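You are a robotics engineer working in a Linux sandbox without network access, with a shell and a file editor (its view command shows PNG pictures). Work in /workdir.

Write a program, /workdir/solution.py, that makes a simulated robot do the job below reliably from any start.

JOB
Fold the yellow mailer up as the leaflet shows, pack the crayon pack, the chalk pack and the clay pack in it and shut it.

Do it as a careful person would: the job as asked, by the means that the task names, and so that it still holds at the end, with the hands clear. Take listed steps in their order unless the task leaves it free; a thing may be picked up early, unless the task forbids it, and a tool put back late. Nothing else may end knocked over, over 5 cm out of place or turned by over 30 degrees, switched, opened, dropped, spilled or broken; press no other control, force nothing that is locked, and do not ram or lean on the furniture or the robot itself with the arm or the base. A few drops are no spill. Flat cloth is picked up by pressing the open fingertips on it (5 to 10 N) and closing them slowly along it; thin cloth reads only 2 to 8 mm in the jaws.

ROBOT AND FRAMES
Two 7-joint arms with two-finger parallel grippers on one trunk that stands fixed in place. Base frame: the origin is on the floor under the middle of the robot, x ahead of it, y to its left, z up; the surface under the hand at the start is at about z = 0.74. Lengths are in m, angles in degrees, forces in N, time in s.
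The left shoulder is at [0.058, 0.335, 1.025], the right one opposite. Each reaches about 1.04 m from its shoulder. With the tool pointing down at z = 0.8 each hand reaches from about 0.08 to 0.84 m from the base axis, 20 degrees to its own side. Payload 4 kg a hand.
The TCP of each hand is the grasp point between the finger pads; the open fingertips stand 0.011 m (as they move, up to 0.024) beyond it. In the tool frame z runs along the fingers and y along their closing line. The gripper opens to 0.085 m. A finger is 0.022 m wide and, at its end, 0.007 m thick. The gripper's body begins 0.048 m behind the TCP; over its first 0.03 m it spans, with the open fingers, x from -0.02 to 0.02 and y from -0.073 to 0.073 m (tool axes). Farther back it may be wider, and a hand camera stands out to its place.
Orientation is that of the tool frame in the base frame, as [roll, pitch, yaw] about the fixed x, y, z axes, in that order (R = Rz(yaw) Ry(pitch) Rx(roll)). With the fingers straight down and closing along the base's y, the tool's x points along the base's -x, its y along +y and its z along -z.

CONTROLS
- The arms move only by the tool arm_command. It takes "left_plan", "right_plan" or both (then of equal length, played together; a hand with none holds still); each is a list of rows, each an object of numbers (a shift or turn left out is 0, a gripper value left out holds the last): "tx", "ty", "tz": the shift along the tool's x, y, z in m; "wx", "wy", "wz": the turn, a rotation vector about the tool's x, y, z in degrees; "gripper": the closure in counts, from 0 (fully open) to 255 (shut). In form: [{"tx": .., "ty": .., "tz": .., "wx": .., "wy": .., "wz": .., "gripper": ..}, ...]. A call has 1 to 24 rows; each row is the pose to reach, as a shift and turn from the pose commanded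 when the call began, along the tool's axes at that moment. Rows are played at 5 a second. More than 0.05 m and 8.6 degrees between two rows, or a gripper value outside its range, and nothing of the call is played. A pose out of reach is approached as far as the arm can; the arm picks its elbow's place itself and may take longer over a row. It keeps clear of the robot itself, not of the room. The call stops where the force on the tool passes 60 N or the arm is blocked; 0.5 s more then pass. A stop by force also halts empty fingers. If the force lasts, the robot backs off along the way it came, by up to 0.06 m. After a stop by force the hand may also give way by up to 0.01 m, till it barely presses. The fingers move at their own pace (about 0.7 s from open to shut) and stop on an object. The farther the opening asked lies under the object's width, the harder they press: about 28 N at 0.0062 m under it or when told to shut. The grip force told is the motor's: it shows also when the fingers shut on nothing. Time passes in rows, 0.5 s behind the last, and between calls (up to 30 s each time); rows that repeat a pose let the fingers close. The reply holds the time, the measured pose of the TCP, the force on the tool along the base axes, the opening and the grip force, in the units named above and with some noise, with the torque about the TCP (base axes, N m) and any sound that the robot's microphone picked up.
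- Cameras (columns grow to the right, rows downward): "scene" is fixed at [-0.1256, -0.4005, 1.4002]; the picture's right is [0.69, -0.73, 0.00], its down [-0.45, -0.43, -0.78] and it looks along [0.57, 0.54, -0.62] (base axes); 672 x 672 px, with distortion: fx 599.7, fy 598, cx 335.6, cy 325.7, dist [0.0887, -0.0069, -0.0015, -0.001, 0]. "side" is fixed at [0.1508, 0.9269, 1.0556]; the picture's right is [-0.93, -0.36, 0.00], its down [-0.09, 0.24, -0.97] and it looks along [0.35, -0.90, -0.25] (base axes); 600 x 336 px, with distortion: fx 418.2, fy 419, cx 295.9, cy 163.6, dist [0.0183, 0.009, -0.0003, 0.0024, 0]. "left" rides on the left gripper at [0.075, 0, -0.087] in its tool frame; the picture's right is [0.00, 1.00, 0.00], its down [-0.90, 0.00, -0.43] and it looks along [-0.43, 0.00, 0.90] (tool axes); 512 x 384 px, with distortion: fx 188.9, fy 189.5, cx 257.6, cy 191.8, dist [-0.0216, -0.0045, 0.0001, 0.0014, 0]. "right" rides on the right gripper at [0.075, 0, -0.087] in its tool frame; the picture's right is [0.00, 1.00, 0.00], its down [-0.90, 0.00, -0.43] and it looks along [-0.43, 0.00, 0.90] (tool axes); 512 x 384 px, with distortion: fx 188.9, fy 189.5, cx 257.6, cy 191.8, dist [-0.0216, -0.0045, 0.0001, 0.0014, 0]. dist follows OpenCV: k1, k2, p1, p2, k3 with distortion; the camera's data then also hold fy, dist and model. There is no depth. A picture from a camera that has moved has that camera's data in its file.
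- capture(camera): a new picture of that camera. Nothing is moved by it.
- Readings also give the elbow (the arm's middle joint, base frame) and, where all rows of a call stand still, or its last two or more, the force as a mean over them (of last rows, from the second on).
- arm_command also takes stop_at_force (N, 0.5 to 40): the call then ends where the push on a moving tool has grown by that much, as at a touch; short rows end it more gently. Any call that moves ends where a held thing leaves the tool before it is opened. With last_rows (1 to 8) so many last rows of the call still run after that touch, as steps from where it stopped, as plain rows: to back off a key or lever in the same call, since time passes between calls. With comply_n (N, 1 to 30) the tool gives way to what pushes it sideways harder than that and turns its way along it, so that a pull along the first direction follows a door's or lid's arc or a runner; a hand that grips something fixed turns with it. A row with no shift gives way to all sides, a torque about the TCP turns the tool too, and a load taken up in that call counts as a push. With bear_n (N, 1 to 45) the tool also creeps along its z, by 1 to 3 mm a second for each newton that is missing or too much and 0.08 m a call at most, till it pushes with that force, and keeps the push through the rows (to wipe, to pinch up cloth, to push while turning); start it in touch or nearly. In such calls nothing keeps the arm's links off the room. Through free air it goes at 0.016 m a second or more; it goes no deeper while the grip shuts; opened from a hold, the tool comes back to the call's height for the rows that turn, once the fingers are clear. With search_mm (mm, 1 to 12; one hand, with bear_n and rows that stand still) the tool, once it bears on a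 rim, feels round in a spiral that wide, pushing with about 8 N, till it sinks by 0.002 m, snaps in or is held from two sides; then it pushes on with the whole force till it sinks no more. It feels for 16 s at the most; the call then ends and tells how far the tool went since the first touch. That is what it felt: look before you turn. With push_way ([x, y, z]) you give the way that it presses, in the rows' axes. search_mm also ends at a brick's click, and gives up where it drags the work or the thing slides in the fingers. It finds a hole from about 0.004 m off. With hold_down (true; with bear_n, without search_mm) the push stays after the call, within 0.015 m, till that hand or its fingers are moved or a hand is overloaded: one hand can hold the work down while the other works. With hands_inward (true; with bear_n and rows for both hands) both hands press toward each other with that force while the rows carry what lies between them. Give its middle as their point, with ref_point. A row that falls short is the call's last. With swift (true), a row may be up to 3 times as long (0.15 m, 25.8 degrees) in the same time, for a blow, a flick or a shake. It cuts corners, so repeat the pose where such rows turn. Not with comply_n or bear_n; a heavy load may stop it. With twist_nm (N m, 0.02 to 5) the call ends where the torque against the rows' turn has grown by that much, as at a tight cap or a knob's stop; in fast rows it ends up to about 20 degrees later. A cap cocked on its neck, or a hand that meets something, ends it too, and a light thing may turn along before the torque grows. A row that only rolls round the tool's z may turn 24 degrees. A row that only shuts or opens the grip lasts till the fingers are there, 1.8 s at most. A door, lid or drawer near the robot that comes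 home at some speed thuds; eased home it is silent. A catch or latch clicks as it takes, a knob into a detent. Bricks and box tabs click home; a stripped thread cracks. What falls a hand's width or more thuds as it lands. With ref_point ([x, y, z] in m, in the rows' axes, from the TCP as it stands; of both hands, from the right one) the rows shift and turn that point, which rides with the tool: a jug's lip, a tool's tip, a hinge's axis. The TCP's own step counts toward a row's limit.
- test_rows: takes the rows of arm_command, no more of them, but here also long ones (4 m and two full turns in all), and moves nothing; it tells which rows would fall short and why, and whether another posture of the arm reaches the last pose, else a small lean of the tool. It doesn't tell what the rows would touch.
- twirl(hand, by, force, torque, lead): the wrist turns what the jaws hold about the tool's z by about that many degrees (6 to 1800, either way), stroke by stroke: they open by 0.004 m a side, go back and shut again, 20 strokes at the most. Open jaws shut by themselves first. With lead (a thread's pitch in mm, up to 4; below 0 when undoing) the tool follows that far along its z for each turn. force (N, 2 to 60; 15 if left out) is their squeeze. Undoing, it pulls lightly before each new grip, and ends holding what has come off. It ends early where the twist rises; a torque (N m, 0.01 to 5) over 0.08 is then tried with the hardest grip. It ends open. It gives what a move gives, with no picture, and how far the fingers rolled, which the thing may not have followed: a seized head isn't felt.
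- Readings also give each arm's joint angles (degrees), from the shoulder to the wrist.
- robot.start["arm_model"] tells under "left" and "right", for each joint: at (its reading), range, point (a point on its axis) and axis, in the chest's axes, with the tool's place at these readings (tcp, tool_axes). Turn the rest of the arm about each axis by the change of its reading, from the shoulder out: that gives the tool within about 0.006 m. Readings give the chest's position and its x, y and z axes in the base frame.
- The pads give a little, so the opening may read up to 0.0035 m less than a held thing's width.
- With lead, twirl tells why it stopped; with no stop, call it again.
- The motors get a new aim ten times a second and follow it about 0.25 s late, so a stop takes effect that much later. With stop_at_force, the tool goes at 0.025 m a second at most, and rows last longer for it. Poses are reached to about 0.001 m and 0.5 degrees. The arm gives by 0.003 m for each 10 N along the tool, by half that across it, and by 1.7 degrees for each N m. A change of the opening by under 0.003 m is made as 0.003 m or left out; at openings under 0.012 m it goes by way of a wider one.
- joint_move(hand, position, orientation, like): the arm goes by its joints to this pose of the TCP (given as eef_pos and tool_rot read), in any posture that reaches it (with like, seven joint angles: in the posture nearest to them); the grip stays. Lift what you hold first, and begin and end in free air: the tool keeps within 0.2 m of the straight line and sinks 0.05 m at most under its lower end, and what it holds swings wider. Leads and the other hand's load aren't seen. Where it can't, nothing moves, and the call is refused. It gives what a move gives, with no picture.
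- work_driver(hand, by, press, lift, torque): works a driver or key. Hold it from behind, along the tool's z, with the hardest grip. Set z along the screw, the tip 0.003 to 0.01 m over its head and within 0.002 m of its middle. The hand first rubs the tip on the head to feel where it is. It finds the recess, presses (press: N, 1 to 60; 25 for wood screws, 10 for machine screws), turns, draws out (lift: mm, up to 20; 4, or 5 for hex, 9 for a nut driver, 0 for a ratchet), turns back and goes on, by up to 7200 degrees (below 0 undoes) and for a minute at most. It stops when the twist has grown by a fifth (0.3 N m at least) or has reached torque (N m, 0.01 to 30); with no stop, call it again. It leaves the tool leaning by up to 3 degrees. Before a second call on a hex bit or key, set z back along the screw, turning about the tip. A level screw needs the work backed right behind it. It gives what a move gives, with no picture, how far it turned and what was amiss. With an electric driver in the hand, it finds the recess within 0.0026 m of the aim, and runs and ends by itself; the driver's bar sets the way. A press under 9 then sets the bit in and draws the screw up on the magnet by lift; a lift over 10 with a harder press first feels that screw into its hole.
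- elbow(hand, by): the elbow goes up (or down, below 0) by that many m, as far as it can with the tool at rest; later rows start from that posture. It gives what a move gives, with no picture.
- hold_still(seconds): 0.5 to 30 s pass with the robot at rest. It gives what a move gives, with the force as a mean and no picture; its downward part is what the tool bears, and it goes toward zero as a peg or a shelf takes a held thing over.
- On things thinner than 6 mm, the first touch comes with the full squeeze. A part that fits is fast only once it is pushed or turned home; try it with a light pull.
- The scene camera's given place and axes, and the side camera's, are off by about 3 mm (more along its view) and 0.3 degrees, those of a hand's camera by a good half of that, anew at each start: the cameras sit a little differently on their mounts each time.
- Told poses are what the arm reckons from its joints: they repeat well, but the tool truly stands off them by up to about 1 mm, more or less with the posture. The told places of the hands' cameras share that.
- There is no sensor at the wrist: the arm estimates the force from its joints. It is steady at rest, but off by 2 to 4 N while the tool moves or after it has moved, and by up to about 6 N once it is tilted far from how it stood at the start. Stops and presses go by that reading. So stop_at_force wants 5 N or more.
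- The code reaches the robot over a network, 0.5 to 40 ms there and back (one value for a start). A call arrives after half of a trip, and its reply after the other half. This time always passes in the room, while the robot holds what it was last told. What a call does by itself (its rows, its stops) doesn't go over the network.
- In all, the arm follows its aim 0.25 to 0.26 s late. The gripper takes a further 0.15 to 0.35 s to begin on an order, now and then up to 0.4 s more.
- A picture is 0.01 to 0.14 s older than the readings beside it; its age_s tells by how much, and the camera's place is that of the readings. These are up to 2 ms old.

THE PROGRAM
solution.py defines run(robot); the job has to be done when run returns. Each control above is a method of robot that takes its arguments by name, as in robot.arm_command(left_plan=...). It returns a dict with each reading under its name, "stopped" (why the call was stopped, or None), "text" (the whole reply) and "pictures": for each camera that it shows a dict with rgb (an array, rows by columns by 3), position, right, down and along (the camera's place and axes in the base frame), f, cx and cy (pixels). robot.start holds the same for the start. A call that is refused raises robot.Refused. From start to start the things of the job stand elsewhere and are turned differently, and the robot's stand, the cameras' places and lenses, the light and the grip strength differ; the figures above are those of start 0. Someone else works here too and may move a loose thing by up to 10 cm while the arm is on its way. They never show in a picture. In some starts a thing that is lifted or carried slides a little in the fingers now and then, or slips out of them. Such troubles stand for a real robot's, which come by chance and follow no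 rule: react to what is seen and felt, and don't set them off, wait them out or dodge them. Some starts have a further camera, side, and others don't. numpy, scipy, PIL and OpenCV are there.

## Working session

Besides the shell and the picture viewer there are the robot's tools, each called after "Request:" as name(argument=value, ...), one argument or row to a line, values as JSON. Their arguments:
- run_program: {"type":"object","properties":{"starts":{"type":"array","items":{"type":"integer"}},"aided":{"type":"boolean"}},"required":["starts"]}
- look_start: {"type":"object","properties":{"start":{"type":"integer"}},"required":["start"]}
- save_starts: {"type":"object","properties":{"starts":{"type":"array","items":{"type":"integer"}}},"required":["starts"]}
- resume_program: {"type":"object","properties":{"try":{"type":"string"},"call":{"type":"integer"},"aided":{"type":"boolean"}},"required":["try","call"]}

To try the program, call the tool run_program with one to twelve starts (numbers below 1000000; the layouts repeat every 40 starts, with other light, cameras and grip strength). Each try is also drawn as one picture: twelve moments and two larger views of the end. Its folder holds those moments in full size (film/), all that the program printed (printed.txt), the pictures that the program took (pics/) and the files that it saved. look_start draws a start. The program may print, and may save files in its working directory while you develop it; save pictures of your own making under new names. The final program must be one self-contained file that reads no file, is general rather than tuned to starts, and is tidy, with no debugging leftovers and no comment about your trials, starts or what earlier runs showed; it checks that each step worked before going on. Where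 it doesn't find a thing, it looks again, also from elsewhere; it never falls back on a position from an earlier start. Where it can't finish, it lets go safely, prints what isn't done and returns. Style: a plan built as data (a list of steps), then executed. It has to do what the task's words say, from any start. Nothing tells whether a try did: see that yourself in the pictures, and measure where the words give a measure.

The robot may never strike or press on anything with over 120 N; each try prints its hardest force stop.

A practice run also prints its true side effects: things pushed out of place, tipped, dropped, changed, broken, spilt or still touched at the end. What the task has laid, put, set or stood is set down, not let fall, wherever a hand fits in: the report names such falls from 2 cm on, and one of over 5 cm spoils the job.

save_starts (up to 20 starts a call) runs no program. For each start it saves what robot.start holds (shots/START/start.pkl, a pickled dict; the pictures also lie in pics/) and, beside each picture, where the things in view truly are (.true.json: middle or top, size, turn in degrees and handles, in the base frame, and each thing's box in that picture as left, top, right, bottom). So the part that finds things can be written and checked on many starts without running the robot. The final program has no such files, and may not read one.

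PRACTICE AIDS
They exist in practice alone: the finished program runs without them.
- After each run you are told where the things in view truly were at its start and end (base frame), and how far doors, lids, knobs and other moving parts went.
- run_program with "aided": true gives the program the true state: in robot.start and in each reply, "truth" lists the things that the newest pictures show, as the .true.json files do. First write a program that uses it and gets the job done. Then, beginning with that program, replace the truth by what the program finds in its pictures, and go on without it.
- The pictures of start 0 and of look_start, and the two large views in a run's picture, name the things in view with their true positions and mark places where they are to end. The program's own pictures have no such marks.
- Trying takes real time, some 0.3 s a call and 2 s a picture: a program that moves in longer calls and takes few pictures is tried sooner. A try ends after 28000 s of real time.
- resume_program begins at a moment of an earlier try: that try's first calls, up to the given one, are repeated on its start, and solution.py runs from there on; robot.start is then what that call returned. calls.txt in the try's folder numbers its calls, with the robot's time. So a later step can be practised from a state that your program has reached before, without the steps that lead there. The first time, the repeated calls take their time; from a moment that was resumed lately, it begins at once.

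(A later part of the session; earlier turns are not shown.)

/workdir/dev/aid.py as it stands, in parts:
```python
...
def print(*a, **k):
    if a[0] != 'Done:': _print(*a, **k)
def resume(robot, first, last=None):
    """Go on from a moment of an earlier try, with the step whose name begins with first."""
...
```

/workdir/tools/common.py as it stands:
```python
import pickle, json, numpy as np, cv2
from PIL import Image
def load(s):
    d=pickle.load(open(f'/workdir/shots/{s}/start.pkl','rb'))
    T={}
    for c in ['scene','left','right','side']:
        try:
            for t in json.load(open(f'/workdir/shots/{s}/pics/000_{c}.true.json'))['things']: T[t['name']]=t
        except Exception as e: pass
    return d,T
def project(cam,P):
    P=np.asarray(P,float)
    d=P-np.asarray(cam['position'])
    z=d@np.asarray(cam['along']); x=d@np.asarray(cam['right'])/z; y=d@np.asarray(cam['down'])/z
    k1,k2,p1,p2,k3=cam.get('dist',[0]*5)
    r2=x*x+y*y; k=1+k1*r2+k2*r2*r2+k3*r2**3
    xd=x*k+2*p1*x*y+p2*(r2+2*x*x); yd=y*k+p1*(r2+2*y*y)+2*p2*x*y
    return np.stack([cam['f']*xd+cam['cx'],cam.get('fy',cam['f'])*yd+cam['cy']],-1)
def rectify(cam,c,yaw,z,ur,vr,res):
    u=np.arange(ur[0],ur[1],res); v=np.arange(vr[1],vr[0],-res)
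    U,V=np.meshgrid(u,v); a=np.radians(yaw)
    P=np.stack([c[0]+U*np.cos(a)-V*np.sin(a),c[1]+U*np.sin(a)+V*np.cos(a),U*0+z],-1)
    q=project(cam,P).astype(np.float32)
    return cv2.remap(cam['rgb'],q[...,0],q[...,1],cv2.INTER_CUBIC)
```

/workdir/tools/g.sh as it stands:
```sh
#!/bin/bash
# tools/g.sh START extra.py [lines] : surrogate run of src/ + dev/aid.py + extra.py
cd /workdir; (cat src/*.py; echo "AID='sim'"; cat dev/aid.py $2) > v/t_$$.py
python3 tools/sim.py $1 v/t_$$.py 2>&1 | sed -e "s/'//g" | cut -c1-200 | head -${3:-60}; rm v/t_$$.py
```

```bash
cd /workdir; cat src/30_vision.py src/32_track.py src/34_table.py src/36_packs.py; cat tools/vis.py
```

```text
# ---------------------------------------------------------------- seeing

CARD_YELLOW = 0.30


def disc(size):
    return cv2.getStructuringElement(cv2.MORPH_ELLIPSE, (size, size))


def read(image, pixels):
    """The values of an image at fractional pixels."""
    flat = pixels.reshape(-1, pixels.shape[-2], 2).astype(np.float32)
    values = cv2.remap(image, flat, None, cv2.INTER_LINEAR, borderMode=cv2.BORDER_REPLICATE)
    return values.reshape(pixels.shape[:-1] + image.shape[2:])


class Picture:
    """A hand camera's picture. mount corrects the camera's told pose: a shift and a turn in its own axes."""

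    def __init__(self, hand, data, mount):
        self.hand, self.data = hand, data
        self.remount(mount)
        self.rgb = cv2.GaussianBlur(np.asarray(data["rgb"], np.float32), (0, 0), 0.6) + 4
        red, green, blue = np.moveaxis(self.rgb, 2, 0)
        self.yellow = (green - blue) / (green + blue)
        self.card = (self.yellow > CARD_YELLOW) & (red > 0.95 * green)
        light = np.log(self.rgb.sum(2))
        self.dark_line = cv2.morphologyEx(light, cv2.MORPH_BLACKHAT, disc(7))
        black = ((self.rgb.max(2) < 85) & (np.ptp(self.rgb, axis=2) < 22)).astype(np.uint8)
        column, row = int(data["cx"]), int(data["cy"])
        black[row + 16:, column - 12:column + 12] = 1
        gripper = cv2.dilate(cv2.morphologyEx(black, cv2.MORPH_OPEN, disc(5)), disc(13))
        self.clear = np.pad(1.0 - gripper[3:-3, 3:-3], 3).astype(np.float32)
        self.vote = (2.0 * self.card - 1).astype(np.float32) * self.clear

    def remount(self, mount):
        told = np.array([self.data[name] for name in ("right", "down", "along")], float).T
        self.mount = np.array(mount, float)
        self.eye = 1000 * np.array(self.data["position"], float) + told @ self.mount[:3]
        self.axes = told @ Rotation.from_rotvec(self.mount[3:], degrees=True).as_matrix()

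    def project(self, points):
        local = (points - self.eye) @ self.axes
        x, y = np.moveaxis(np.clip(local[..., :2] / np.maximum(local[..., 2:], 1), -1.8, 1.8), -1, 0)
        k1, k2, p1, p2, k3 = self.data.get("dist", [0] * 5)
        r2 = x * x + y * y
        gain = 1 + r2 * (k1 + r2 * (k2 + r2 * k3))
        x, y = x * gain + 2 * p1 * x * y + p2 * (r2 + 2 * x * x), y * gain + 2 * p2 * x * y + p1 * (r2 + 2 * y * y)
        f = self.data["f"]
        return np.stack([f * x + self.data["cx"], self.data.get("fy", f) * y + self.data["cy"]], -1) - 0.5

    def on_level(self, pixels, z):
        """The points at a height that some pixels show."""
        f, centre = self.data["f"], (self.data["cx"] - 0.5, self.data["cy"] - 0.5)
        lens = np.array([(f, 0, centre[0]), (0, self.data.get("fy", f), centre[1]), (0, 0, 1)])
        slopes = cv2.undistortPoints(pixels[:, None], lens, np.array(self.data.get("dist", [0] * 5), float))[:, 0]
        rays = np.pad(slopes, ((0, 0), (0, 1)), constant_values=1) @ self.axes.T
        return self.eye + rays * (z - self.eye[2]) / np.minimum(rays[:, 2:], -0.05)

    def covered(self, mailer):
        """The pixels that the mailer would cover."""
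        mask = np.zeros(self.card.shape, np.uint8)
        for outline in mailer.outlines():
            cv2.fillPoly(mask, [np.round(8 * self.project(outline)).astype(np.int32)], 1, shift=3)
        return mask > 0


def overlap(mailer, pictures):
    """Yellow pixels that the mailer would cover, less the others that it would cover."""
    return sum(picture.vote[picture.covered(mailer)].sum() for picture in pictures)


def search_pose(mailer, pictures, reach, swing):
    """The mailer where it covers the yellow best, within reach and swing of where it was."""
    points = mailer.frame.to_local(np.concatenate(
        [outline + share * (outline.mean(0) - outline) for outline in mailer.outlines() for share in (0.05, 0.5)]))
    votes = [cv2.GaussianBlur(picture.vote, (0, 0), 2) for picture in pictures]

    def slide(place, yaw, reach):
        for step in (20, 6, 2):
            shifts = np.array(list(product(*[step * np.arange(-(reach // step), reach // step + 1)] * 2, [0])))
            placed = Frame(*place, yaw).to_base(points) + shifts[:, None]
            score = sum(read(vote, picture.project(placed)).sum(1) for vote, picture in zip(votes, pictures))
            place, reach = place + shifts[score.argmax(), :2], min(reach, step)
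        return mailer.moved(*place, yaw)

    for step in (6, 2):
        x, y, yaw = mailer.state[:3]
        mailer = max((slide(vec(x, y), yaw + more, reach) for more in np.arange(-swing, swing + 1, step)),
                     key=lambda candidate: overlap(candidate, pictures))
        reach, swing = 12, 4
    return mailer


Edges = namedtuple("Edges", "panel point pixel normal outer")


def visible_edges(mailer, picture):
    """The edge points that a picture should show: outer ones, where yellow ends, and inner ones,
    where the card's dark cut face stands before other panels."""
    middle = mailer.place(EDGE_PANEL, EDGE_POINT)
    sight = unit(middle - picture.eye)
    distance = np.linalg.norm(middle - picture.eye, axis=1)
    pixel_size = distance / picture.data["f"]
    out, face = mailer.carry(EDGE_PANEL, EDGE_OUT), mailer.axes[EDGE_PANEL, :, 2]
    across = unit(np.cross(np.cross(face, out), sight))
    across *= np.where((across * out).sum(1) < 0, -1, 1)[:, None]
    offset = across * pixel_size[:, None]
    others = EDGE_PANEL != np.arange(len(NAMES))[:, None]
    before = [np.where(others, mailer.meets(picture.eye, middle + k * offset), np.inf).min(0) for k in (-2, 0)]
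    unhidden = np.minimum(*before) > 1 - 6 / distance
    inside, near, far = (np.isfinite(mailer.meets(picture.eye, middle + k * offset)).any(0) for k in (-3.5, 2.5, 5))
    outer = inside & ~near & ~far
    inner = inside & near & far & EDGE_CUT & (-2 * HALF_CARD * (sight * out).sum(1) > 0.75 * pixel_size)
    point = EDGE_POINT - np.outer(outer * HALF_CARD * np.sign((sight * face).sum(1)), Z)
    pixel = picture.project(mailer.place(EDGE_PANEL, point))
    tangent = unit(picture.project(middle + np.cross(face, out)) - picture.project(middle))
    normal = tangent[:, ::-1] * (1, -1)
    normal *= np.sign((normal * (picture.project(middle + offset) - picture.project(middle))).sum(1))[:, None]
    keep = unhidden & (outer | inner) & (read(picture.clear, pixel) > 0.99)
    return Edges(EDGE_PANEL[keep], point[keep], pixel[keep], normal[keep], outer[keep])


def find_edges(edges, picture, reach):
    """How many pixels along its normal each edge really lies; NaN where it isn't found."""
    steps = np.arange(-reach - 2, reach + 2.1, 0.5)
    line = edges.pixel[:, None] + steps[:, None] * edges.normal[:, None]
    yellow, dark = read(picture.yellow, line), read(picture.dark_line, line)
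    inside, outside = yellow[:, :-6], yellow[:, 6:]
    drop = (inside - outside) * (inside > CARD_YELLOW) * (outside < CARD_YELLOW)
    strength = np.where(edges.outer[:, None], drop / 0.1, dark[:, 3:-3] / 0.15)
    strength *= read(picture.clear, line)[:, 3:-3] > 0.5
    middle = steps[3:-3]
    peak = (strength * np.exp(-0.3 * (middle / reach) ** 2)).argmax(1)
    weight = np.maximum(strength - 0.5 * strength.max(1, keepdims=True), 0) * (np.abs(middle - middle[peak, None]) < 2)
    found = strength[np.arange(len(peak)), peak] > 1
    return np.where(found, (weight * middle).sum(1) / np.maximum(weight.sum(1), 1e-9), np.nan)


def fit(mailer, pictures, slack, mount_slack=0):
    """Draw the model's edges onto the pictures' edges. slack tells how far each number of the state
    may be off, mount_slack the same for the cameras' mounts, which are then corrected too.
    Returns the mailer and the share of its outer edges that lie where the pictures show them."""
    count = len(mailer.state)
    mounts = {picture.hand: picture.mount for picture in pictures}
    slack = np.concatenate([slack, *[mount_slack * vec(1, 1, 1, 0.1, 0.1, 0.1)] * len(mounts)])
    free = np.flatnonzero(slack)
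    first = np.concatenate([mailer.state, *mounts.values()])

    def adopt(numbers):
        for picture in pictures:
            picture.remount(numbers[count:].reshape(-1, 6)[list(mounts).index(picture.hand)])
        return Mailer(numbers[:count])

    def along_normals(numbers):
        model = adopt(numbers)
        return np.concatenate([(picture.project(model.place(e.panel, e.point)) * e.normal).sum(1)
                               for picture, e in zip(pictures, edges)])

    numbers = first.copy()
    for reach in (7, 5, 3, 2, 2):
        mailer = adopt(numbers)
        edges = [visible_edges(mailer, picture) for picture in pictures]
        seen = [(e, picture) for e, picture in zip(edges, pictures) if len(e.panel)]
        if not seen:
            return mailer, 0.0
        miss = np.concatenate([find_edges(e, picture, reach) for e, picture in seen])
        found, now = np.isfinite(miss), along_normals(numbers)
        slopes = np.stack([(along_normals(numbers + 0.1 * np.eye(len(first))[k]) - now) / 0.1 for k in free], 1)[found]
        left, prior = miss[found], np.diag(slack[free] ** -2.0)
        for scale in (reach, reach / 2, reach / 3):
            weighted = slopes.T * (0.5 / (1 + (left / scale) ** 2) ** 2)
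            change = np.linalg.solve(weighted @ slopes + prior,
                                     weighted @ miss[found] + prior @ (first - numbers)[free])
            left = miss[found] - slopes @ change
        numbers[free] += change
    outer = np.concatenate([e.outer for e in edges])
    return adopt(numbers), (np.abs(left[outer[found]]) < 1.5).sum() / max(outer.sum(), 40)


def scan_crease(mailer, pictures, name, angles):
    """The mailer with one crease at the angle that explains the pictures best."""
    likely = mailer.fold[name]
    return max((mailer.changed({name: angle}) for angle in angles),
               key=lambda model: overlap(model, pictures) - 1.5 * abs(model.fold[name] - likely))


def track(mailer, pictures, changed):
    """Follow the mailer from its likely state to the one in the pictures."""
    slack = vec(10, 10, 5, *[12 if name in changed else 4 for name in NAMES[1:]])
    results = []
    for reach, swing in ((20, 6), (140, 42)):
        model = search_pose(mailer, pictures, reach, swing)
        for name in NAMES:
            if name in changed:
                model = scan_crease(model, pictures, name, range(0, 120, 3))
        results.append(fit(model, pictures, slack))
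        if results[-1][1] > 0.75:
            break
    return max(results, key=lambda result: result[1])


class TableMap:
    """Where the table is free: bare wood, or the blank lying on it. What no picture shows isn't free."""
    STEP = 3.0
    CORNER = vec(100, -450)

    def __init__(self, pictures):
        rows, columns = np.mgrid[:290, :380]
        grid = np.stack([self.CORNER[0] + self.STEP * rows, self.CORNER[1] + self.STEP * columns, TABLE + 0 * rows], -1)
        warmth = np.zeros(rows.shape)
        for picture in pictures:
            pixels = picture.project(grid)
            red, green, blue = np.moveaxis(read(picture.rgb, pixels), -1, 0)
            seen = np.maximum((red - blue) / (red + blue), 1.7 * (green - blue) / (green + blue))
            warmth = np.maximum(warmth, seen * (read(picture.clear, pixels) > 0.99))
        wood = np.median(warmth[(warmth > 0.12) & (warmth < 0.38)])
        taken = warmth < 0.58 * wood
        _, labels, stats, _ = cv2.connectedComponentsWithStats(taken.astype(np.uint8))
        free = ~taken | (stats[labels, cv2.CC_STAT_AREA] < 350)
        _, labels, stats, _ = cv2.connectedComponentsWithStats(free.astype(np.uint8), connectivity=4)
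        free = labels == 1 + stats[1:, cv2.CC_STAT_AREA].argmax()
        width = free.sum(1)
        first = int(np.argmax(width > 0.6 * width.max()))
        self.edge = self.CORNER[0] + self.STEP * first
        free[:first + 3] = True
        inside, outside = (cv2.distanceTransform(part.astype(np.uint8), cv2.DIST_L2, 5) for part in (free, ~free))
        self.distance = self.STEP * (inside - outside)

    def gap(self, points):
        """How far points lie from the things on the table."""
        return read(self.distance, ((points[..., :2] - self.CORNER) / self.STEP)[..., ::-1])


# Each pack's colour: its strongest channel, and by what factor that passes the other two.
PACK_COLOURS = {"crayon pack": (0, 1.9), "chalk pack": (2, 1.3), "clay pack": (1, 1.25)}
PACK_LENGTH, PACK_WIDTH, PACK_HEIGHT = 78.0, 42.0, 17.0
PACK_CORNERS = np.array(list(product((-0.5, 0.5), (-0.5, 0.5), (0, 1)))) * (PACK_WIDTH, PACK_LENGTH, PACK_HEIGHT)
ALL_ROUND = np.array([(cos(angle), sin(angle)) for angle in range(0, 360, 15)]).T
Pack = namedtuple("Pack", "frame base misfit")


def colour_patches(picture, name):
    """The hulls of the patches in a pack's colour, largest first."""
    channel, factor = PACK_COLOURS[name]
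    others = np.delete(picture.rgb, channel, 2).max(2)
    mask = (picture.rgb[..., channel] > np.maximum(factor * others, others + 12)).astype(np.uint8)
    contours = cv2.findContours(mask, cv2.RETR_EXTERNAL, cv2.CHAIN_APPROX_SIMPLE)[0]
    return [cv2.convexHull(contour)[:, 0].astype(float)
            for contour in sorted(contours, key=cv2.contourArea, reverse=True)[:5] if cv2.contourArea(contour) > 60]


def find_pack(name, pictures, base_at):
    """The best fit of a pack lying flat, its length along v, to a patch of its colour; None if there is
    no such patch. base_at tells how far over the table a pack would lie at a place."""
    packs = []
    for picture in pictures:
        for hull in colour_patches(picture, name):
            top = picture.on_level(hull, TABLE + PACK_HEIGHT)
            centre, sides, angle = cv2.minAreaRect(top[:, :2].astype(np.float32))
            if not (25 < min(sides) < 75 and 55 < max(sides) < 115):
                continue
            base, extent = base_at(vec(*centre, TABLE)), (hull @ ALL_ROUND).max(0) + 0.4

            def misses(pose):
                return (picture.project(Frame(*pose).to_base(PACK_CORNERS + base * Z)) @ ALL_ROUND).max(0) - extent

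            result = least_squares(misses, [*centre, angle + 90 * (sides[0] > sides[1])], loss="soft_l1")
            pixel_size = np.linalg.norm(top.mean(0) - picture.eye) / picture.data["f"]
            packs.append(Pack(Frame(*result.x), base, pixel_size * np.sqrt(np.mean(result.fun ** 2))))
    return min(packs, key=lambda pack: pack.misfit, default=None)


import sys,glob,pickle,time,json
from PIL import Image
exec(''.join(open(f).read() for f in sorted(glob.glob('/workdir/src/[123]*.py'))))
np.set_printoptions(precision=2,suppress=True,linewidth=200)
def true_mailer(T):
    m=T['yellow mailer']; P=[[0,0]]; Q=[m['centre'][:2]]
    f={n:T.get('yellow mailer '+n,{}).get('now',0) for n in NAMES[1:]}
    return Mailer([m['centre'][0]*1000,m['centre'][1]*1000,m['yaw'],*f.values()])
def draw(m,p,k=2,crop=None):
    im=cv2.resize(np.asarray(p.data['rgb']),None,fx=k,fy=k,interpolation=cv2.INTER_CUBIC); e=visible_edges(m,p); d=find_edges(e,p,2) if len(e.panel) else []
    for q,o,x in zip(e.pixel,e.outer,d): cv2.circle(im,tuple(np.round(((q+.5)*k-.5)*8).astype(int)),8,(255,0,0) if not abs(x)<1.5 else (0,90,255) if o else (0,255,255),-1,shift=3)
    return im if crop is None else im[crop[0]*k:crop[1]*k]
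def save(ims,cols,name='/workdir/v/a.png'):
    ims=ims+[ims[0]*0]*(-len(ims)%cols); Image.fromarray(np.vstack([np.hstack(ims[i:i+cols]) for i in range(0,len(ims),cols)])).save(name)
```

```bash
cd /workdir; cat > v/m.py <<'E'
SIM=dict(box=(0.43,0.215,-95),stiff=0.75,fold={'front wall':80,'back wall':78,'tuck flap':19,'left inner wall':20,'right inner wall':20})
ATTEMPTS=1
_c=carry_out
def carry_out(cell,step):
    try: _c(cell,step)
    except Trouble as t: print('FAILED',t)
def run(robot): resume(robot,'fold the right front','lock the left')
E
cat > v/m2.py <<'E'
SIM=dict(box=(0.43,0.215,-95),stiff=0.75,fold={'front wall':88,'back wall':88,'tuck flap':19,**{f'{s} {n}':a for s in ('left','right') for n,a in (('outer wall',90),('wall top',90),('inner wall',90),('front ear',90),('back ear',90))}})
ATTEMPTS=1
_c=carry_out
def carry_out(cell,step):
    try: _c(cell,step)
    except Trouble as t: print('FAILED',t)
def run(robot): resume(robot,'fold the right wing')
E
(tools/g.sh 34 v/m.py 40 > v/o1.txt &  tools/g.sh 34 v/m2.py 40 > v/o2.txt; wait); cat v/o1.txt; echo; cat v/o2.txt
```

```text
[1 2s F0] start: [430. 215. -95.] 
   ## call 6 [] {r:wedge>right front ear: 4.4, r:link>right front ear: 0.3}
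   ## call 8 [] {r:wedge>right front ear: 0.7}
[10 18s F39] fold the right front ear in: [429.8 215.1 -95. ] fw=71 rfe=98
   ## call 15 [] {r:wedge>right back ear: 4.0, r:block>right lid wing: 8.4}
   ## call 17 [] {r:wedge>right back ear: 0.4}
[19 33s F39] fold the right back ear in: [430.3 215.6 -94.6] bw=68 rbe=98
   ## call 23 [left near limit j4] {}
   ## call 24 [] {l:wedge>left front ear: 5.7}
   ## call 26 [] {l:wedge>left front ear: 1.0}
[28 49s F39] fold the left front ear in: [430.1 215.6 -94.5] fw=68 lfe=98
   ## call 33 [] {l:wedge>left back ear: 5.0, l:link>left lid wing: 15.9, l:block>left lid wing: 6.4}
   ## call 35 [] {l:wedge>left back ear: 0.3}
[37 65s F39] fold the left back ear in: [430.2 214.8 -94.8] bw=67 lbe=98 llw=12
   ## call 45 [] {r:wedge>right lid wing: 0.5}
[49 83s F39] push the walls upright: [430.2 214.9 -94.7] fw=92 bw=87
   ## call 54 [] {r:wedge>right inner wall: 6.5}
   ## call 55 [] {r:wedge>right inner wall: 4.3}
   ## call 56 [] {r:wedge>right wall top: 12.7}
   ## call 57 [] {r:wedge>right wall top: 9.6}
[60 104s F39] roll the right side over: [429.5 215.3 -94.9] rbe=86 row=42 rwt=57 riw=27
FAILED roll the right side over didnt work in 1 attempts
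   ## call 68 [] {r:link>right outer wall: 4.7}
   ## CLICK right
[81 133s F43] lock the right side: [429.5 215.3 -94.9] rfe=89 rbe=89 row=89 rwt=92 riw=87 lfe=90 lbe=90
   ## call 86 [] {l:wedge>left inner wall: 6.6}
   ## call 87 [] {l:wedge>left inner wall: 4.3}
   ## call 88 [] {l:wedge>left wall top: 13.8}
   ## call 89 [] {l:wedge>left wall top: 11.2}
[92 154s F39] roll the left side over: [429.3 215.1 -95. ] lbe=86 low=42 lwt=57 liw=27
FAILED roll the left side over didnt work in 1 attempts
   ## call 99 [] {l:link>r:link0: 22.1}
   ## call 100 [] {l:link>r:knuckle1: 30.4}
   ## call 101 [] {l:link>r:knuckle1: 20.0}
   ## call 102 [] {l:link>r:knuckle1: 17.2}
   ## call 103 [] {l:link>r:link0: 7.7}
   ## CLICK left
   ## call 104 [] {l:link>r:link0: 1.5}
   ## call 105 [] {l:link>r:link0: 7.3}
   ## call 106 [] {l:link>r:link0: 38.0, l:link>left inner wall: 3.0}

   ## CLICK left
   ## CLICK right
[1 2s F0] start: [430. 215. -95.] rwt=90 riw=90 lwt=90 liw=90
   ## call 6 [] {r:wedge>right lid wing: 7.9}
   ## call 8 [] {r:wedge>right lid wing: 1.0}
[10 17s F39] fold the right wing in: [429.8 215.1 -95. ] rlw=96
   ## call 15 [] {l:wedge>left lid wing: 8.4}
   ## call 17 [] {l:wedge>left lid wing: 1.1}
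[19 32s F39] fold the left wing in: [429.6 215.  -95. ] llw=98
   ## call 34 [] {r:wedge>crayon pack: 1.6}
[36 53s F0] pack the crayon pack: [429.6 215.  -95. ] 
    packs [-55.   3.  11.  -9.   0.] [425.  28.  13. -89.   0.] [417. 107.  13. -81.   0.]
   ## call 51 [] {r:wedge>chalk pack: 1.1}
[53 75s F0] pack the chalk pack: [429.6 215.  -95. ] 
    packs [-55.   3.  11.  -9.   0.] [55.  3. 11.  9.  0.] [417. 107.  13. -81.   0.]
[68 93s F0] pack the clay pack: [429.6 215.  -95. ] 
    packs [-55.   3.  11.  -9.   0.] [55.  3. 11.  9.  0.] [ 0. -0. 11.  0.  0.]
[74 105s F6] fold the tuck flap: [429.6 215.  -95. ] bw=90 tuck=62
   [86] 
Trouble with shut the lid: right force
[90 134s F25] shut the lid: [438.1 220.9 -95. ] lid=76 tuck=99
FAILED shut the lid didnt work in 1 attempts
sim 90 calls 134 s; real 32 hardest 60
```

```bash
cd /workdir; sed -n 110,207p dev/s.py; ls runs/051_start34 runs/056_start34; tail -12 runs/051_start34/solution.py 2>/dev/null
```

```text
    def at(th,al,r,lam=32):
        R=lean(s*lam,-6); d=arc([0,0,0],s*U_,al+90,1)
        return L.tip(arc(arc([s*93.4,v,1.4],s*U_,th,66),s*U_,al,r)-d*(reach(R,d)+1.4),R,255)
    def on(o,t,i,lam,deep=3,d=8):
        e=s*U_; p=arc(arc(arc([s*93.4,v,1.4],e,o,59.1),e,o+t,6.7),e,o+t+i,d); p=arc(p,e,o+t+i-90,1.4-deep)
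        return L.tip(arc(p,e,180-lam,7),lean(s*lam,-6),255)
    def go(*way,tag='',step=0.012): r=b.go(h,*way,step=step); brief(b,L,h,tag); state(b,tag,r,side)
    b.go(h,pose(240,60),pose(236,6))
    go(*[pose(*p) for p in ((222,6),(218,9),(214,14),(209,19),(200,21),(185,22))],at(2,81,17),tag='in')
    go(at(10,90,16),at(20,100,16),at(32,112,15),at(45,125,15),at(60,140,16),at(75,155,17),at(86,166,18,26),tag=90)
    go(*[pose(*p) for p in ((77,68,20),(75,62,18),(74,56,18))],tag='down',step=0.004)
    go(on(88,80,34,20),on(75,88,24,24),on(60,100,12,28,4),tag=60,step=0.005)
    go(on(48,112,2,32,6),tag=48,step=0.005)
    go(on(38,124,-8,35,8),tag=38,step=0.005)
    go(on(42,80,10,35,0),on(42,60,20,35,-8),L.tip([s*170,v,110],lean(s*35,-6)),tag='off',step=0.008)
def clamp(b,L,s,h,v=-12):
    side='right' if s>0 else 'left'
    def pose(th,r,lam,w,back=0,gap=1.4,g=None):
        R=lean(s*lam,-6); t=np.radians(lam); p=arc([s*93.4,v,1.4],s*U_,th,r)+arc([0,0,0],s*U_,th-90,gap)
        return L.tip(p+w/2*A([-s*np.cos(t),0,np.sin(t)])-back*R[:,2],R,grip(w if g is None else g),-33+np.sqrt(57.5**2-(w/2-5.7)**2))
    def go(*way,tag='',step=0.012): r=b.go(h,*way,step=step); brief(b,L,h,tag); state(b,tag,r,side); return r
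    clicks=b.clicks; b.go(h,pose(30,58,55,52,60)); go(pose(30,56,55,52),tag=30)
    go(pose(50,52,48,50),pose(70,48,40,46),pose(88,42,30,40),tag=88)
    go(pose(90,34,20,38),pose(90,24,10,36),pose(90,13,2,35),tag=35,step=0.008)
    for w in (26,20,15,11): go(*[pose(90,13,0,w)]*3,tag=w)
    go(*[pose(90,13,0,9.5,g=6)]*4,tag='grip')
    z=1; r=go(pose(90,z,0,9.5,g=6),tag='slid',step=0.003)
    if b.clicks==clicks: z=-11; go(*[pose(90,1,0,9.5,g=3)]*3,pose(90,z,0,9.5,g=3),tag='slid',step=0.003)
    go(pose(90,11,0,9.5,g=6),*[pose(90,11,0,9.5,g=20)]*4,tag='open',step=0.005)
    go(pose(90,80,0,9.5,g=20),*[pose(90,76,0,9.5,g=0)]*4,tag='over',step=0.02)
    def tip(z): return L.tip([s*89.5,v,z],lean(0,-6),255)
    go(tip(64),*[tip(49)]*2,tag='press',step=0.005)
    go(tip(70),step=0.006,tag='off'); b.go(h,tip(120))
def told(r): return [l for l in r['text'].split('\n') if not l.startswith(('left','right','chest','time','stop'))]
def now(b,k): return b.T.get('yellow mailer '+k,{'now':90})['now']
def up(a): return arc([0,0,0],-V_,90-a,1)
LID=A([0,49,60.4])
def wing(b,L,h,s):
    lam0=now(b,'back wall')+now(b,'lid')-90
    def at(th,r=38,dz=0,more=0,flex=1):
        lam=lam0+flex*np.interp(th,[0,15,90,165,180],[0,9,0,-10,-13]); n=up(lam+90)
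        t=np.radians(th); e=s*np.cos(t)*U_+np.sin(t)*n; d=-s*np.sin(t)*U_+np.cos(t)*n
        R=lean(s*np.interp(th,[0,90,170],[26,30,22]),np.interp(th,[0,90,170],[0,-12,-25]))
        return L.tip(LID+s*82*U_+48*up(lam)+r*e-d*(reach(R,d)+1.4-more)+dz*Z_,R,255)
    b.go(h,at(0,130,40,-5),at(0,110,20,-22),at(0,38,0,-16)); snap(b,'',views=((-90+s*70,20),),at=(0,0,50))
    for a,c in ((-10,60),(60,130),(130,180)):
        b.go(h,*[at(t,more=np.interp(t,[0,120,180],[2,3,4])) for t in np.arange(a+10,c+1,10)]); brief(b,L,h,c); b.angles(); snap(b,c,views=((-90+s*40,45),),at=(0,0,50))
    b.go(h,*[at(t,flex=(t-75)/105) for t in range(168,71,-12)],at(72,70,20,-6,0)); b.angles('released')
def wings(b):
    for s,h in ((1,'right'),(-1,'left')):
        L=see(b); free=floor_hold(b,L,s); wing(b,L,h,s); free()
def pack(b,L,name,u,push):
    h='right'; t=b.T[name]; yaw=(t['yaw']+180)%180-270; P=Loc(A([*t['centre'][:2],0.745]),rot(Z_,yaw)); R=lean(0,-22)
    def at(M,u,v,z,w=None): return M.low([u,v+3,z],R,None if w is None else grip(w))
    b.go(h,at(P,0,0,150,60),at(P,0,0,30)); b.go(h,at(P,0,0,2),at(P,0,0,4),step=0.012);  b.go(h,*[at(P,0,0,4,38)]*4); print(name,b.last[h+'_opening'],b.last[h+'_gripper_force'])
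    b.go(h,at(P,0,0,25),step=0.012);  b.go(h,at(P,0,0,110),at(L,170,-70,105),at(L,u/2,-70,95),at(L,u/2,0,80)); snap(b,'',views=((-30,30),))
    z=7.3 if push else 15.5
    b.go(h,at(L,u/2,0,50),at(L,u,0,25),step=0.02); b.go(h,at(L,u,0,z),step=0.006); brief(b,L,h,'down'); snap(b,'',views=((-60,50),))
    b.go(h,*[at(L,u,0,z,50)]*3); b.go(h,at(L,u,0,30),step=0.012)
    if push:
        s=np.sign(u); b.go(h,at(L,u-s*40,0,30,0),*[at(L,u-s*40,0,30)]*2); b.go(h,at(L,u-s*40,0,6),at(L,s*(push-37),0,6),at(L,0,0,8),step=0.012)
    b.go(h,at(L,0,0,70),at(L,0,-70,100)); b.cap(h); b.go(h,at(L,170,-70,110)); t=b.T[name]; print(name,(L.B.T@(A(t['centre'])-L.o)*1000).round(1),t['yaw'],t['tilt']); b.angles()
def packs(b):
    L=see(b); b.go('left',L.low([-230,-60,150],lean()))
    for n,u,p in (('crayon pack',-20,53),('chalk pack',20,53),('clay pack',0,0)): pack(b,L,n,u,p)
def chain(u,lam,tau,r): return LID+u*U_+94.5*up(lam)+r*up(lam+tau)
def tuck(b,L,h):
    lam0=now(b,'back wall')+now(b,'lid')-90; t0=now(b,'tuck flap'); V=dict(views=((0,0),),at=(0,0,50),hide=('right lid wing','right outer wall','right inner wall','right front ear','right back ear'))
    def at(tau,F,off=0,lam=None):
        if lam is None: lam=np.interp(tau,[t0,t0+12],[lam0+6*(F>0),13])
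        R=lean(0,-np.interp(tau,[20,60,110],[5,14,32])); d=-up(lam)
        return L.tip(chain(0,lam,tau,54)-off*R[:,2]+0.5*F*d,R,255)
    b.go(h,at(t0,0,50),at(t0,0,8)); b.go(h,at(t0,0,0),at(t0,8,lam=lam0+1),at(t0,14),step=0.004); brief(b,L,h,'touch'); b.angles()
    def F(t): return min(22,6.5/np.sin(np.radians(t)))
    for a,c in ((t0,45),(45,75),(75,110)):
        b.go(h,*[at(t,F(t)) for t in np.linspace(a,c,7)[1:]]); brief(b,L,h,c); b.angles(); snap(b,c,**V)
    b.go(h,*[at(t,0,lam=(t-45)/5) for t in range(100,44,-11)],at(45,0,30,0)); b.angles('released')
def jaws(L,p,R,w,g=None): return L.tip(p,R,grip(w if g is None else g),-33+np.sqrt(57.5**2-(w/2-5.7)**2))
def shut(b,L,h='right'):
    V=dict(views=((0,0),),at=(0,0,50),hide=('right lid wing','right outer wall','right inner wall','right front ear','right back ear'))
    lam0=now(b,'back wall')+now(b,'lid')-90; t0=now(b,'tuck flap'); S=30; TAU=122
    W=2*S*np.cos(np.radians(TAU/2))+2.8*np.sin(np.radians(TAU/2))
    def held(p,lv,w,deep):
        side=np.interp(lv,[-10,20],[0,16]); R0=lean(0,lv,-90); R=rot([1,0,0],-lv)@lean(side,0,-90)
        return jaws(L,p+(deep-11*np.sin(np.radians(side)))*R0[:,2]+8*np.sin(np.radians(side))/0.276*U_,R,w)
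    def on_tuck(lam,tau,lv,w,deep=0): return held(chain(0,lam,tau,S)-1.4*up(lam+tau+90)+w/2*up(-90-lv),lv,w,deep)
    def on_lid(lam,lv,w,deep=0): return held(LID+(94.5-S)*up(lam)-1.4*up(lam+90)-w/2*up(-90-lv),lv,w,deep)
    def go(*way,tag='',step=0.02): r=b.go(h,*way,step=step); brief(b,L,h,tag); b.angles(str(round(b.last[h+'_opening']*1000,1))+' '+str(b.clicks)); snap(b,tag,**V)
    b.go(h,on_tuck(lam0,t0,6,66,-50)); go(on_tuck(lam0,t0,20,66,-6),tag='near')
    go(*[on_tuck(lam0+(10-lam0)*k,t0+(TAU-t0)*k,20,66+(W-66)*k**2,2.5*k) for k in np.linspace(0,1,11)],on_tuck(10,TAU,20,W,2.5),tag='V')
    for a,c in ((10,45),(45,56),(56,66)): go(*[on_lid(l,90-TAU/2-l,W,2.5) for l in np.arange(c,a,-3.5)[::-1]],tag=c)
    go(*[on_lid(66,-36,w,2.5) for w in (38,44,50,56,56,56)],tag='open')
    go(*[on_lid(l,-36,56,2.5) for l in (70,74,78,82,86,88,88)],tag=88)
    go(*[on_lid(l,-36,56) for l in (84,80,76,72,68,64)],on_lid(64,-36,56,-60),tag='off')
    def top(z): return L.tip([0,-32,z],lean(0,-8,-90),255)
    b.go(h,top(140),top(110))
    for z in (75,64,56,48,40): go(*[top(z)]*2,tag=z,step=0.005)
    go(top(62),top(75),top(120),tag='end',step=0.01)
runs/051_start34:
calls.txt
film
film.png
pics
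printed.txt
solution.py

runs/056_start34:
calls.txt
film
film.png
pics
printed.txt
solution.py
    go(pose(90,11,0,9.5,g=6),*[pose(90,11,0,9.5,g=20)]*4,tag='open',step=0.005)
    go(pose(90,80,0,9.5,g=20),*[pose(90,76,0,9.5,g=0)]*4,tag='over',step=0.02)
    def tip(z): return L.tip([s*89.5,v,z],lean(0,-6),255)
    go(tip(64),*[tip(49)]*2,tag='press',step=0.005)
    go(tip(70),step=0.006,tag='off'); b.go(h,tip(120))
def told(r): return [l for l in r['text'].split('\n') if not l.startswith(('left','right','chest','time','stop'))]
CAMS=('scene',)
CAMS=('scene','left')
def run(robot):
    b=Bot(robot); L=see(b)
    p,R=b.cmd['left']; b.go('left',(p+[0,0,0.001],R),*[(p+[0,0,0.001],R,grip(20))]*5,(p+[0,0,0.1],R))
    free=floor_hold(b,L,-1); L=see(b); roll(b,L,-1,'left'); L=see(b); clamp(b,L,-1,'left'); free(); see(b); state(b,'end',side='left'); park(b,L); b.cap('right'); see(b)
```

```bash
cd /workdir; grep -v "^\[.*hold" runs/051_start34/printed.txt | cut -c1-150 | sed -e "s/'//g" | sed -n 14,50p; tail -16 runs/056_start34/printed.txt | cut -c1-150| sed -e "s/'//g"; tail -5 runs/056_start34/solution.py; sed -n 1,60p tools/sim.py | cut -c1-260
```

```text
    38 [35.3, 110.0, 9.7, 89.1, 88.6] [0.0, 0.0] [32.8, 33.1]
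[347.7] off l tip [-170.6  -12.3  110.4] err [-0.6 -0.2  0.4] F [-0.4  0.4 -0.3]
    off [35.3, 54.9, 23.5, 89.1, 89.1] [0.0, 0.0] [34.5, 32.8]
[347.7] see [0.428, 0.221, 0.741] -95.0 0 {left wall top: 54.9, left inner wall: 23.5}
[350.6] 30 l tip [-125.2  -12.    47.5] err [-0.2 -0.3 -0.2] F [-2.1  0.9  1. ]
    30 [43.3, 67.3, 25.8, 89.1, 89.1] [52.5, 0.0] [0.1, 33.1]
[353.1] 88 l tip [-79.4 -11.9  51.7] err [-1.1 -0.  -0.5] F [-2.  -0.8  2.1]
    88 [85.1, 71.7, 26.6, 89.1, 89.1] [40.3, 0.0] [0.5, 33.4]
[354.9] 35 l tip [-77.8 -12.4  13.5] err [-0.5 -0.6 -0.8] F [-0.1 -0.2  0. ]
    35 [88.8, 98.2, 52.9, 89.1, 89.1] [36.4, 0.0] [0.7, 32.6]
[356.0] 26 l tip [-81.6 -12.   13.4] err [ 0.2 -0.  -1. ] F [ 2.2 -0.7  0.1]
    26 [89.0, 98.3, 62.0, 89.1, 89.1] [26.9, 0.0] [1.9, 32.3]
[357.1] 20 l tip [-83.4 -12.   14.3] err [ 1.2  0.1 -0.4] F [ 3.9 -0.5  2.1]
    20 [88.9, 87.1, 77.8, 89.1, 89.1] [22.0, 0.0] [7.4, 32.4]
STOP stopped in row 3 (left hand): the held thing left the tool; the commanded pose is now the measured one
[360.8] 15 l tip [-86.9 -12.5  14.9] err [ 0.4 -0.4  0.1] F [ 0.5 -1.1  0.1]
    15 [89.6, 80.5, 98.7, 89.2, 89.2] [14.7, 0.0] [0.0, 31.2]
[362.1] 11 l tip [-89.1 -12.4  14.9] err [ 0.2 -0.3  0. ] F [ 0.5 -1.8  1.1]
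    11 [89.6, 80.5, 98.7, 89.2, 89.2] [10.9, 0.0] [0.2, 31.8]
[364.6] grip l tip [-89.6 -12.9  15.3] err [ 0.4 -0.8  0.4] F [ 0.9 -1.5  0.4]
    grip [89.6, 81.7, 98.7, 89.2, 89.2] [9.5, 0.0] [11.9, 31.4]
[366.4] slid l tip [-89.7 -11.6   9.8] err [0.4 0.3 6.9] F [-1.2 -2.2 15. ]
    slid [89.9, 82.7, 97.7, 89.3, 89.3] [9.1, 0.0] [13.9, 31.3]
[368.7] slid l tip [-89.6 -10.9   4.6] err [ 0.4  0.9 13.6] F [-1.5 -3.6 29.7]
    slid [90.0, 85.0, 95.5, 89.4, 89.3] [9.1, 0.0] [24.9, 31.2]
[371.3] open l tip [-90.1 -12.8  13.6] err [-0.1 -0.6  0.7] F [-0.9 -1.5 -0.2]
    open [89.5, 85.5, 93.8, 89.4, 89.4] [19.6, 0.0] [0.1, 31.2]
[373.4] over l tip [-90.7 -12.7  79.2] err [-0.7 -0.6  1.3] F [-0.3 -0.8 -1.9]
    over [89.5, 85.5, 93.8, 89.4, 89.4] [0.0, 0.0] [33.9, 31.7]
[375.4] press l tip [-88.5 -12.7  62. ] err [ 1.1 -0.5 13. ] F [-2.2 -5.9 28.7]
    press [90.3, 94.3, 85.0, 89.4, 89.4] [0.0, 0.0] [33.3, 31.1]
[376.7] off l tip [-89.3 -13.   71. ] err [ 0.2 -0.9  1. ] F [-0.4  0.2 -0.5]
    off [89.5, 94.4, 84.9, 89.4, 89.4] [0.0, 0.0] [34.0, 31.7]
Traceback (most recent call last):
STOP stopped in row 4 (right hand): the held thing left the tool; the comma
[541.0] off r tip [  0.  -64.3 118.1] err [ 0.1 -0.4 -0.7] F [0.6 0.1 1.7]
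[541.0] 55.6 0 [0.419, 0.225, 0.741] -95.0 0 {lid: 67.7}
[545.4] 75 r tip [  0.4 -32.4  74.5] err [ 0.3 -0.4 -0.5] F [ 2.1 -1.5  1.6]
[545.4] 0.0 0 [0.419, 0.225, 0.741] -95.0 0 {tuck flap: 96.6, lid: 81.3}
[546.7] 64 r tip [  0.2 -32.9  64.7] err [ 0.2 -0.9  0.7] F [ 1.8 -2.9  4.1]
[546.7] 0.0 0 [0.419, 0.225, 0.741] -95.0 0 {tuck flap: 91.3, lid: 88.1}
[547.9] 56 r tip [  0.2 -32.5  58.5] err [ 0.2 -0.5  2.5] F [ 1.5 -2.2  6.6]
[547.9] 0.0 0 [0.42, 0.225, 0.741] -95.0 0 {tuck flap: 88.1, lid: 91.5}
[549.0] 48 r tip [  0.3 -32.7  58. ] err [ 0.3 -0.7 10. ] F [ 6.1 -3.3 17.5]
[549.0] 0.0 0 [0.42, 0.225, 0.741] -95.0 0 {}
[550.1] 40 r tip [ -0.  -32.5  57.7] err [ 0.1 -0.6 17.7] F [ 9.  -5.2 28.9]
[550.1] 0.0 0 [0.42, 0.225, 0.741] -95.0 0 {}
[552.7] end r tip [  0.4 -32.6 120.4] err [ 0.3 -0.5  0.4] F [ 0.4 -0.7  1.2]
[552.7] 0.0 0 [0.42, 0.225, 0.741] -95.0 0 {}
[552.7] see [0.42, 0.225, 0.741] -95.0 0 {}
    go(top(62),top(75),top(120),tag='end',step=0.01)
CAMS=('scene',)
SIM=dict(box=(0.427,0.223,-95),fold={'wall':90,'ear':90,'top':90,'tuck flap':58,'wing':90},stiff=0.75)
def run(robot):
    b=Bot(robot); L=see(b); b.go2([L.low([-260,-60,200],lean(),255)],[L.low([150,-50,250],lean(15,0),255)]); shut(b,see(b)); b.cap('right'); see(b)
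"""own surrogate of the job: python3 tools/sim.py START [file] ; robot.snap(tag) draws into v/s.png"""
import sys,os; sys.path.insert(0,'/workdir/tools')
from common import *
for f in ('lib','kin','shape','blank'): exec(open(f'/workdir/dev/{f}.py').read())
import mujoco as mj
from scipy.spatial import ConvexHull
PAN=panels(); TY={'front wall':.35,'back wall':.37,'lid':.32,'tuck flap':.30,'ear':.11,'wing':.17,'outer wall':.2,'wall top':.175,'inner wall':.16}
WR=0.095
def fmt(a): return ' '.join('%.6g'%x for x in np.ravel(a))
def quat(R): q=Rot.from_matrix(R).as_quat(); return [q[3],*q[:3]]
def links(half):
    reach=-33+np.sqrt(57.5**2-(half-5.7)**2); out=[]
    for s in (1,-1):
        for a,b in ((A([half+25,reach-50]),A([58+half*0.22,-66-half*0.45])),(A([half+7.5,reach-44]),A([13,-77]))):
            d=b-a; out.append((A([0,s*(a[0]+b[0])/2,(a[1]+b[1])/2]),rot([1,0,0],np.degrees(np.arctan2(-s*d[0],d[1])))))
    return reach,out
def build(box,packs,mu):
    ms=[]; 
    def body(n):
        par,p,w,o=PAN[n]; v=A([(x,y,z) for x,y in o for z in (-1.4,1.4)])/1000; ms.append(f'<mesh name="{n}" vertex="{fmt(v)}"/>')
        s=f'<body name="{n}"'+(f' pos="{box[0]} {box[1]} 0.7414" quat="{fmt(quat(rot([0,0,1],box[2])))}"><freejoint name="box"/>' if par is None else f'><joint name="{n}" pos="{p[0]/1000} {p[1]/1000} 0" axis="{w[1]} {-w[0]} 0" range="-34 178" armature="2e-5" d
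        s+=f'<geom name="{n}" '+(f'type="mesh" mesh="{n}" density="170"' if par else 'type="box" size="0.0934 0.049 0.0014" mass="0.012"')+' rgba="0.9 0.75 0.15 1"/>'
        return s+''.join(body(k) for k in PAN if PAN[k][0]==n)+'</body>'
    B=body('floor'); H=''; act=''
    for s in (1,-1): ms.append(f'<mesh name="wedge{s}" vertex="{fmt(A([(x,s*y,z) for x in (-10.5,10.5) for y,z in ((6,-4),(13,-6),(31,-49),(19,-56),(6,-37))])/1000)}"/>')
    for i,h in enumerate(('left','right')):
        bit=2<<i; C=f'contype="{bit}" conaffinity="{7-bit}" rgba="{0.35+0.2*(1-i)} 0.35 {0.35+0.2*i} 1" mass="0.001" friction="{mu} 0.005 0.0001"'
        def g(n,c,hs,t='box',R=np.eye(3)): return f'<geom name="{h[0]}:{n}" type="{t}" pos="{fmt(A(c)/1000)}" size="{fmt(A(hs)/1000)}" quat="{fmt(quat(R))}" {C}/>'
        H+=f'<body name="{h}" gravcomp="1"><inertial pos="0 0 0" mass="2" diaginertia="0.02 0.02 0.02"/>'
        for k,a in enumerate(np.eye(3)): H+=f'<joint name="{h}t{k}" type="slide" axis="{fmt(a)}"/>'; act+=f'<position joint="{h}t{k}" kp="3200" kv="130"/>'
        for k,a in enumerate(np.eye(3)): H+=f'<joint name="{h}r{k}" axis="{fmt(a)}"/>'; act+=f'<position joint="{h}r{k}" kp="33.7" kv="1.4"/>'
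        H+=f'<body name="{h}tcp" pos="0 0 {-WR}" quat="{fmt(quat(DOWN))}" gravcomp="1">'
        H+=g('body',(0,0,-100),(38,24),'cylinder')+g('wrist',(0,0,-190),(42,70),'cylinder')+g('palm',(0,0,-64),(20,30,15))+g('block',(-48,0,-98),(12,16,18))+g('cam',(78,0,-100),(17,14,17))+g('camarm',(50,0,-115),(16,8,8))+g('module',(58,0,-150),(24,46,14))
        for k,(c,R) in enumerate(links(0)[1]): H+=g(f'link{k}',c,(13.5,6,32) if k%2==0 else (19.5,7,31),R=R)
        for s in (1,-1):
            H+=g(f'knuckle{s}',(0,s*45,-80),(12,17,9))
            H+=f'<body name="{h}f{s}" gravcomp="1"><inertial pos="0 0 0" mass="0.1" diaginertia="1e-4 1e-4 1e-4"/><joint name="{h}y{s}" type="slide" axis="0 {s} 0" range="0 0.0426" damping="150" solreflimit="0.004 1"/><joint name="{h}z{s}" type="slide" axis="0
            act+=f'<position joint="{h}y{s}" kp="20000" forcerange="-30 30"/><position joint="{h}z{s}" kp="50000" kv="100"/>'
        H+='</body></body>'
    P=''.join(f'<body name="{n}" pos="{c[0]} {c[1]} 0.7535" quat="{fmt(quat(rot([0,0,1],y)))}"><freejoint/><geom name="{n}" type="box" size="0.039 0.021 0.0085" mass="0.04" rgba="{col} 1"/></body><geom type="box" pos="{c[0]} {c[1]} 0.7425" size="0.05 0.05 0.00
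    eq=''.join(f'<joint joint1="{h}y1" joint2="{h}y-1" solref="0.004 1"/>' for h in ('left','right'))
    eq+=''.join(f'<connect name="{h}lock" body1="{h} inner wall" body2="floor" anchor="{s*0.2167} 0 0" active="false" solref="0.004 1"/>' for h,s in (('left',-1),('right',1)))
    ex=''.join(f'<exclude body1="{h} outer wall" body2="{h} inner wall"/><exclude body1="floor" body2="{h} inner wall"/>' for h in ('left','right'))+'<exclude body1="front wall" body2="right outer wall"/><exclude body1="front wall" body2="left outer wall"/>'
    return f'<mujoco><option timestep="0.001" integrator="implicitfast" cone="elliptic" impratio="30" noslip_iterations="2"><flag midphase="disable"/></option><default><geom friction="0.4 0.005 0.0001" solref="0.003 1" solimp="0.99 0.999 0.0005"/></default><as
class Sim:
    class Refused(Exception): pass
    def __init__(s,n,box=None,fold={},keep=0.515,mu=0.55,stiff=1.,err=(0,0,0),talk=True):
        s.start,T=load(n); s.arm={h:Arm(s.start,h) for h in ('left','right')}; s.q={h:a.q0 for h,a in s.arm.items()}; s.keep=keep; s.err=err; s.talk=talk
        m=T['yellow mailer']; packs=[(k,T[k]['centre'],T[k]['yaw']) for k in ('crayon pack','chalk pack','clay pack')]
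        s.m=m=mj.MjModel.from_xml_string(build(box or (*m['centre'][:2],m['yaw']),packs,mu)); s.d=d=mj.MjData(m)
        s.names=[k for k in PAN if k!='floor']; s.j=A([m.joint(k).id for k in s.names]); s.qa=m.jnt_qposadr[s.j]; s.da=m.jnt_dofadr[s.j]
        s.ty=stiff*A([next(v for k,v in TY.items() if n.endswith(k)) for n in s.names]); m.dof_frictionloss[s.da]=0.02*s.ty
        s.set=A([next((v for k,v in fold.items() if n.endswith(k)),0.) for n in s.names],float); d.qpos[s.qa]=np.radians(s.set)
        s.pose={h:a.fk(a.q0)[:2] for h,a in s.arm.items()}; s.half={h:42.6 for h in s.arm}; s.aim=dict(s.half); s.eul={h:np.zeros(3) for h in s.arm}
        s.hq={h:m.joint(h+'t0').qposadr[0] for h in s.arm}; s.lk={h:[m.geom(f'{h[0]}:link{k}').id for k in range(4)] for h in s.arm}
        for i,h in enumerate(s.arm):
            d.ctrl[10*i:10*i+6]=d.qpos[s.hq[h]:s.hq[h]+6]=s.joints(h,*s.pose[h]); d.qpos[s.hq[h]+6:s.hq[h]+10]=[.0426,.011,.0426,.011]
        s.shown={h:-1 for h in s.arm}; s.n=0; s.pics=[]; s.touch={}; s.lock={}; s.hard=0; s.notes=[]
        for k in range(20): s.tick()
        s.start={**s.start,**s.rep()}
```

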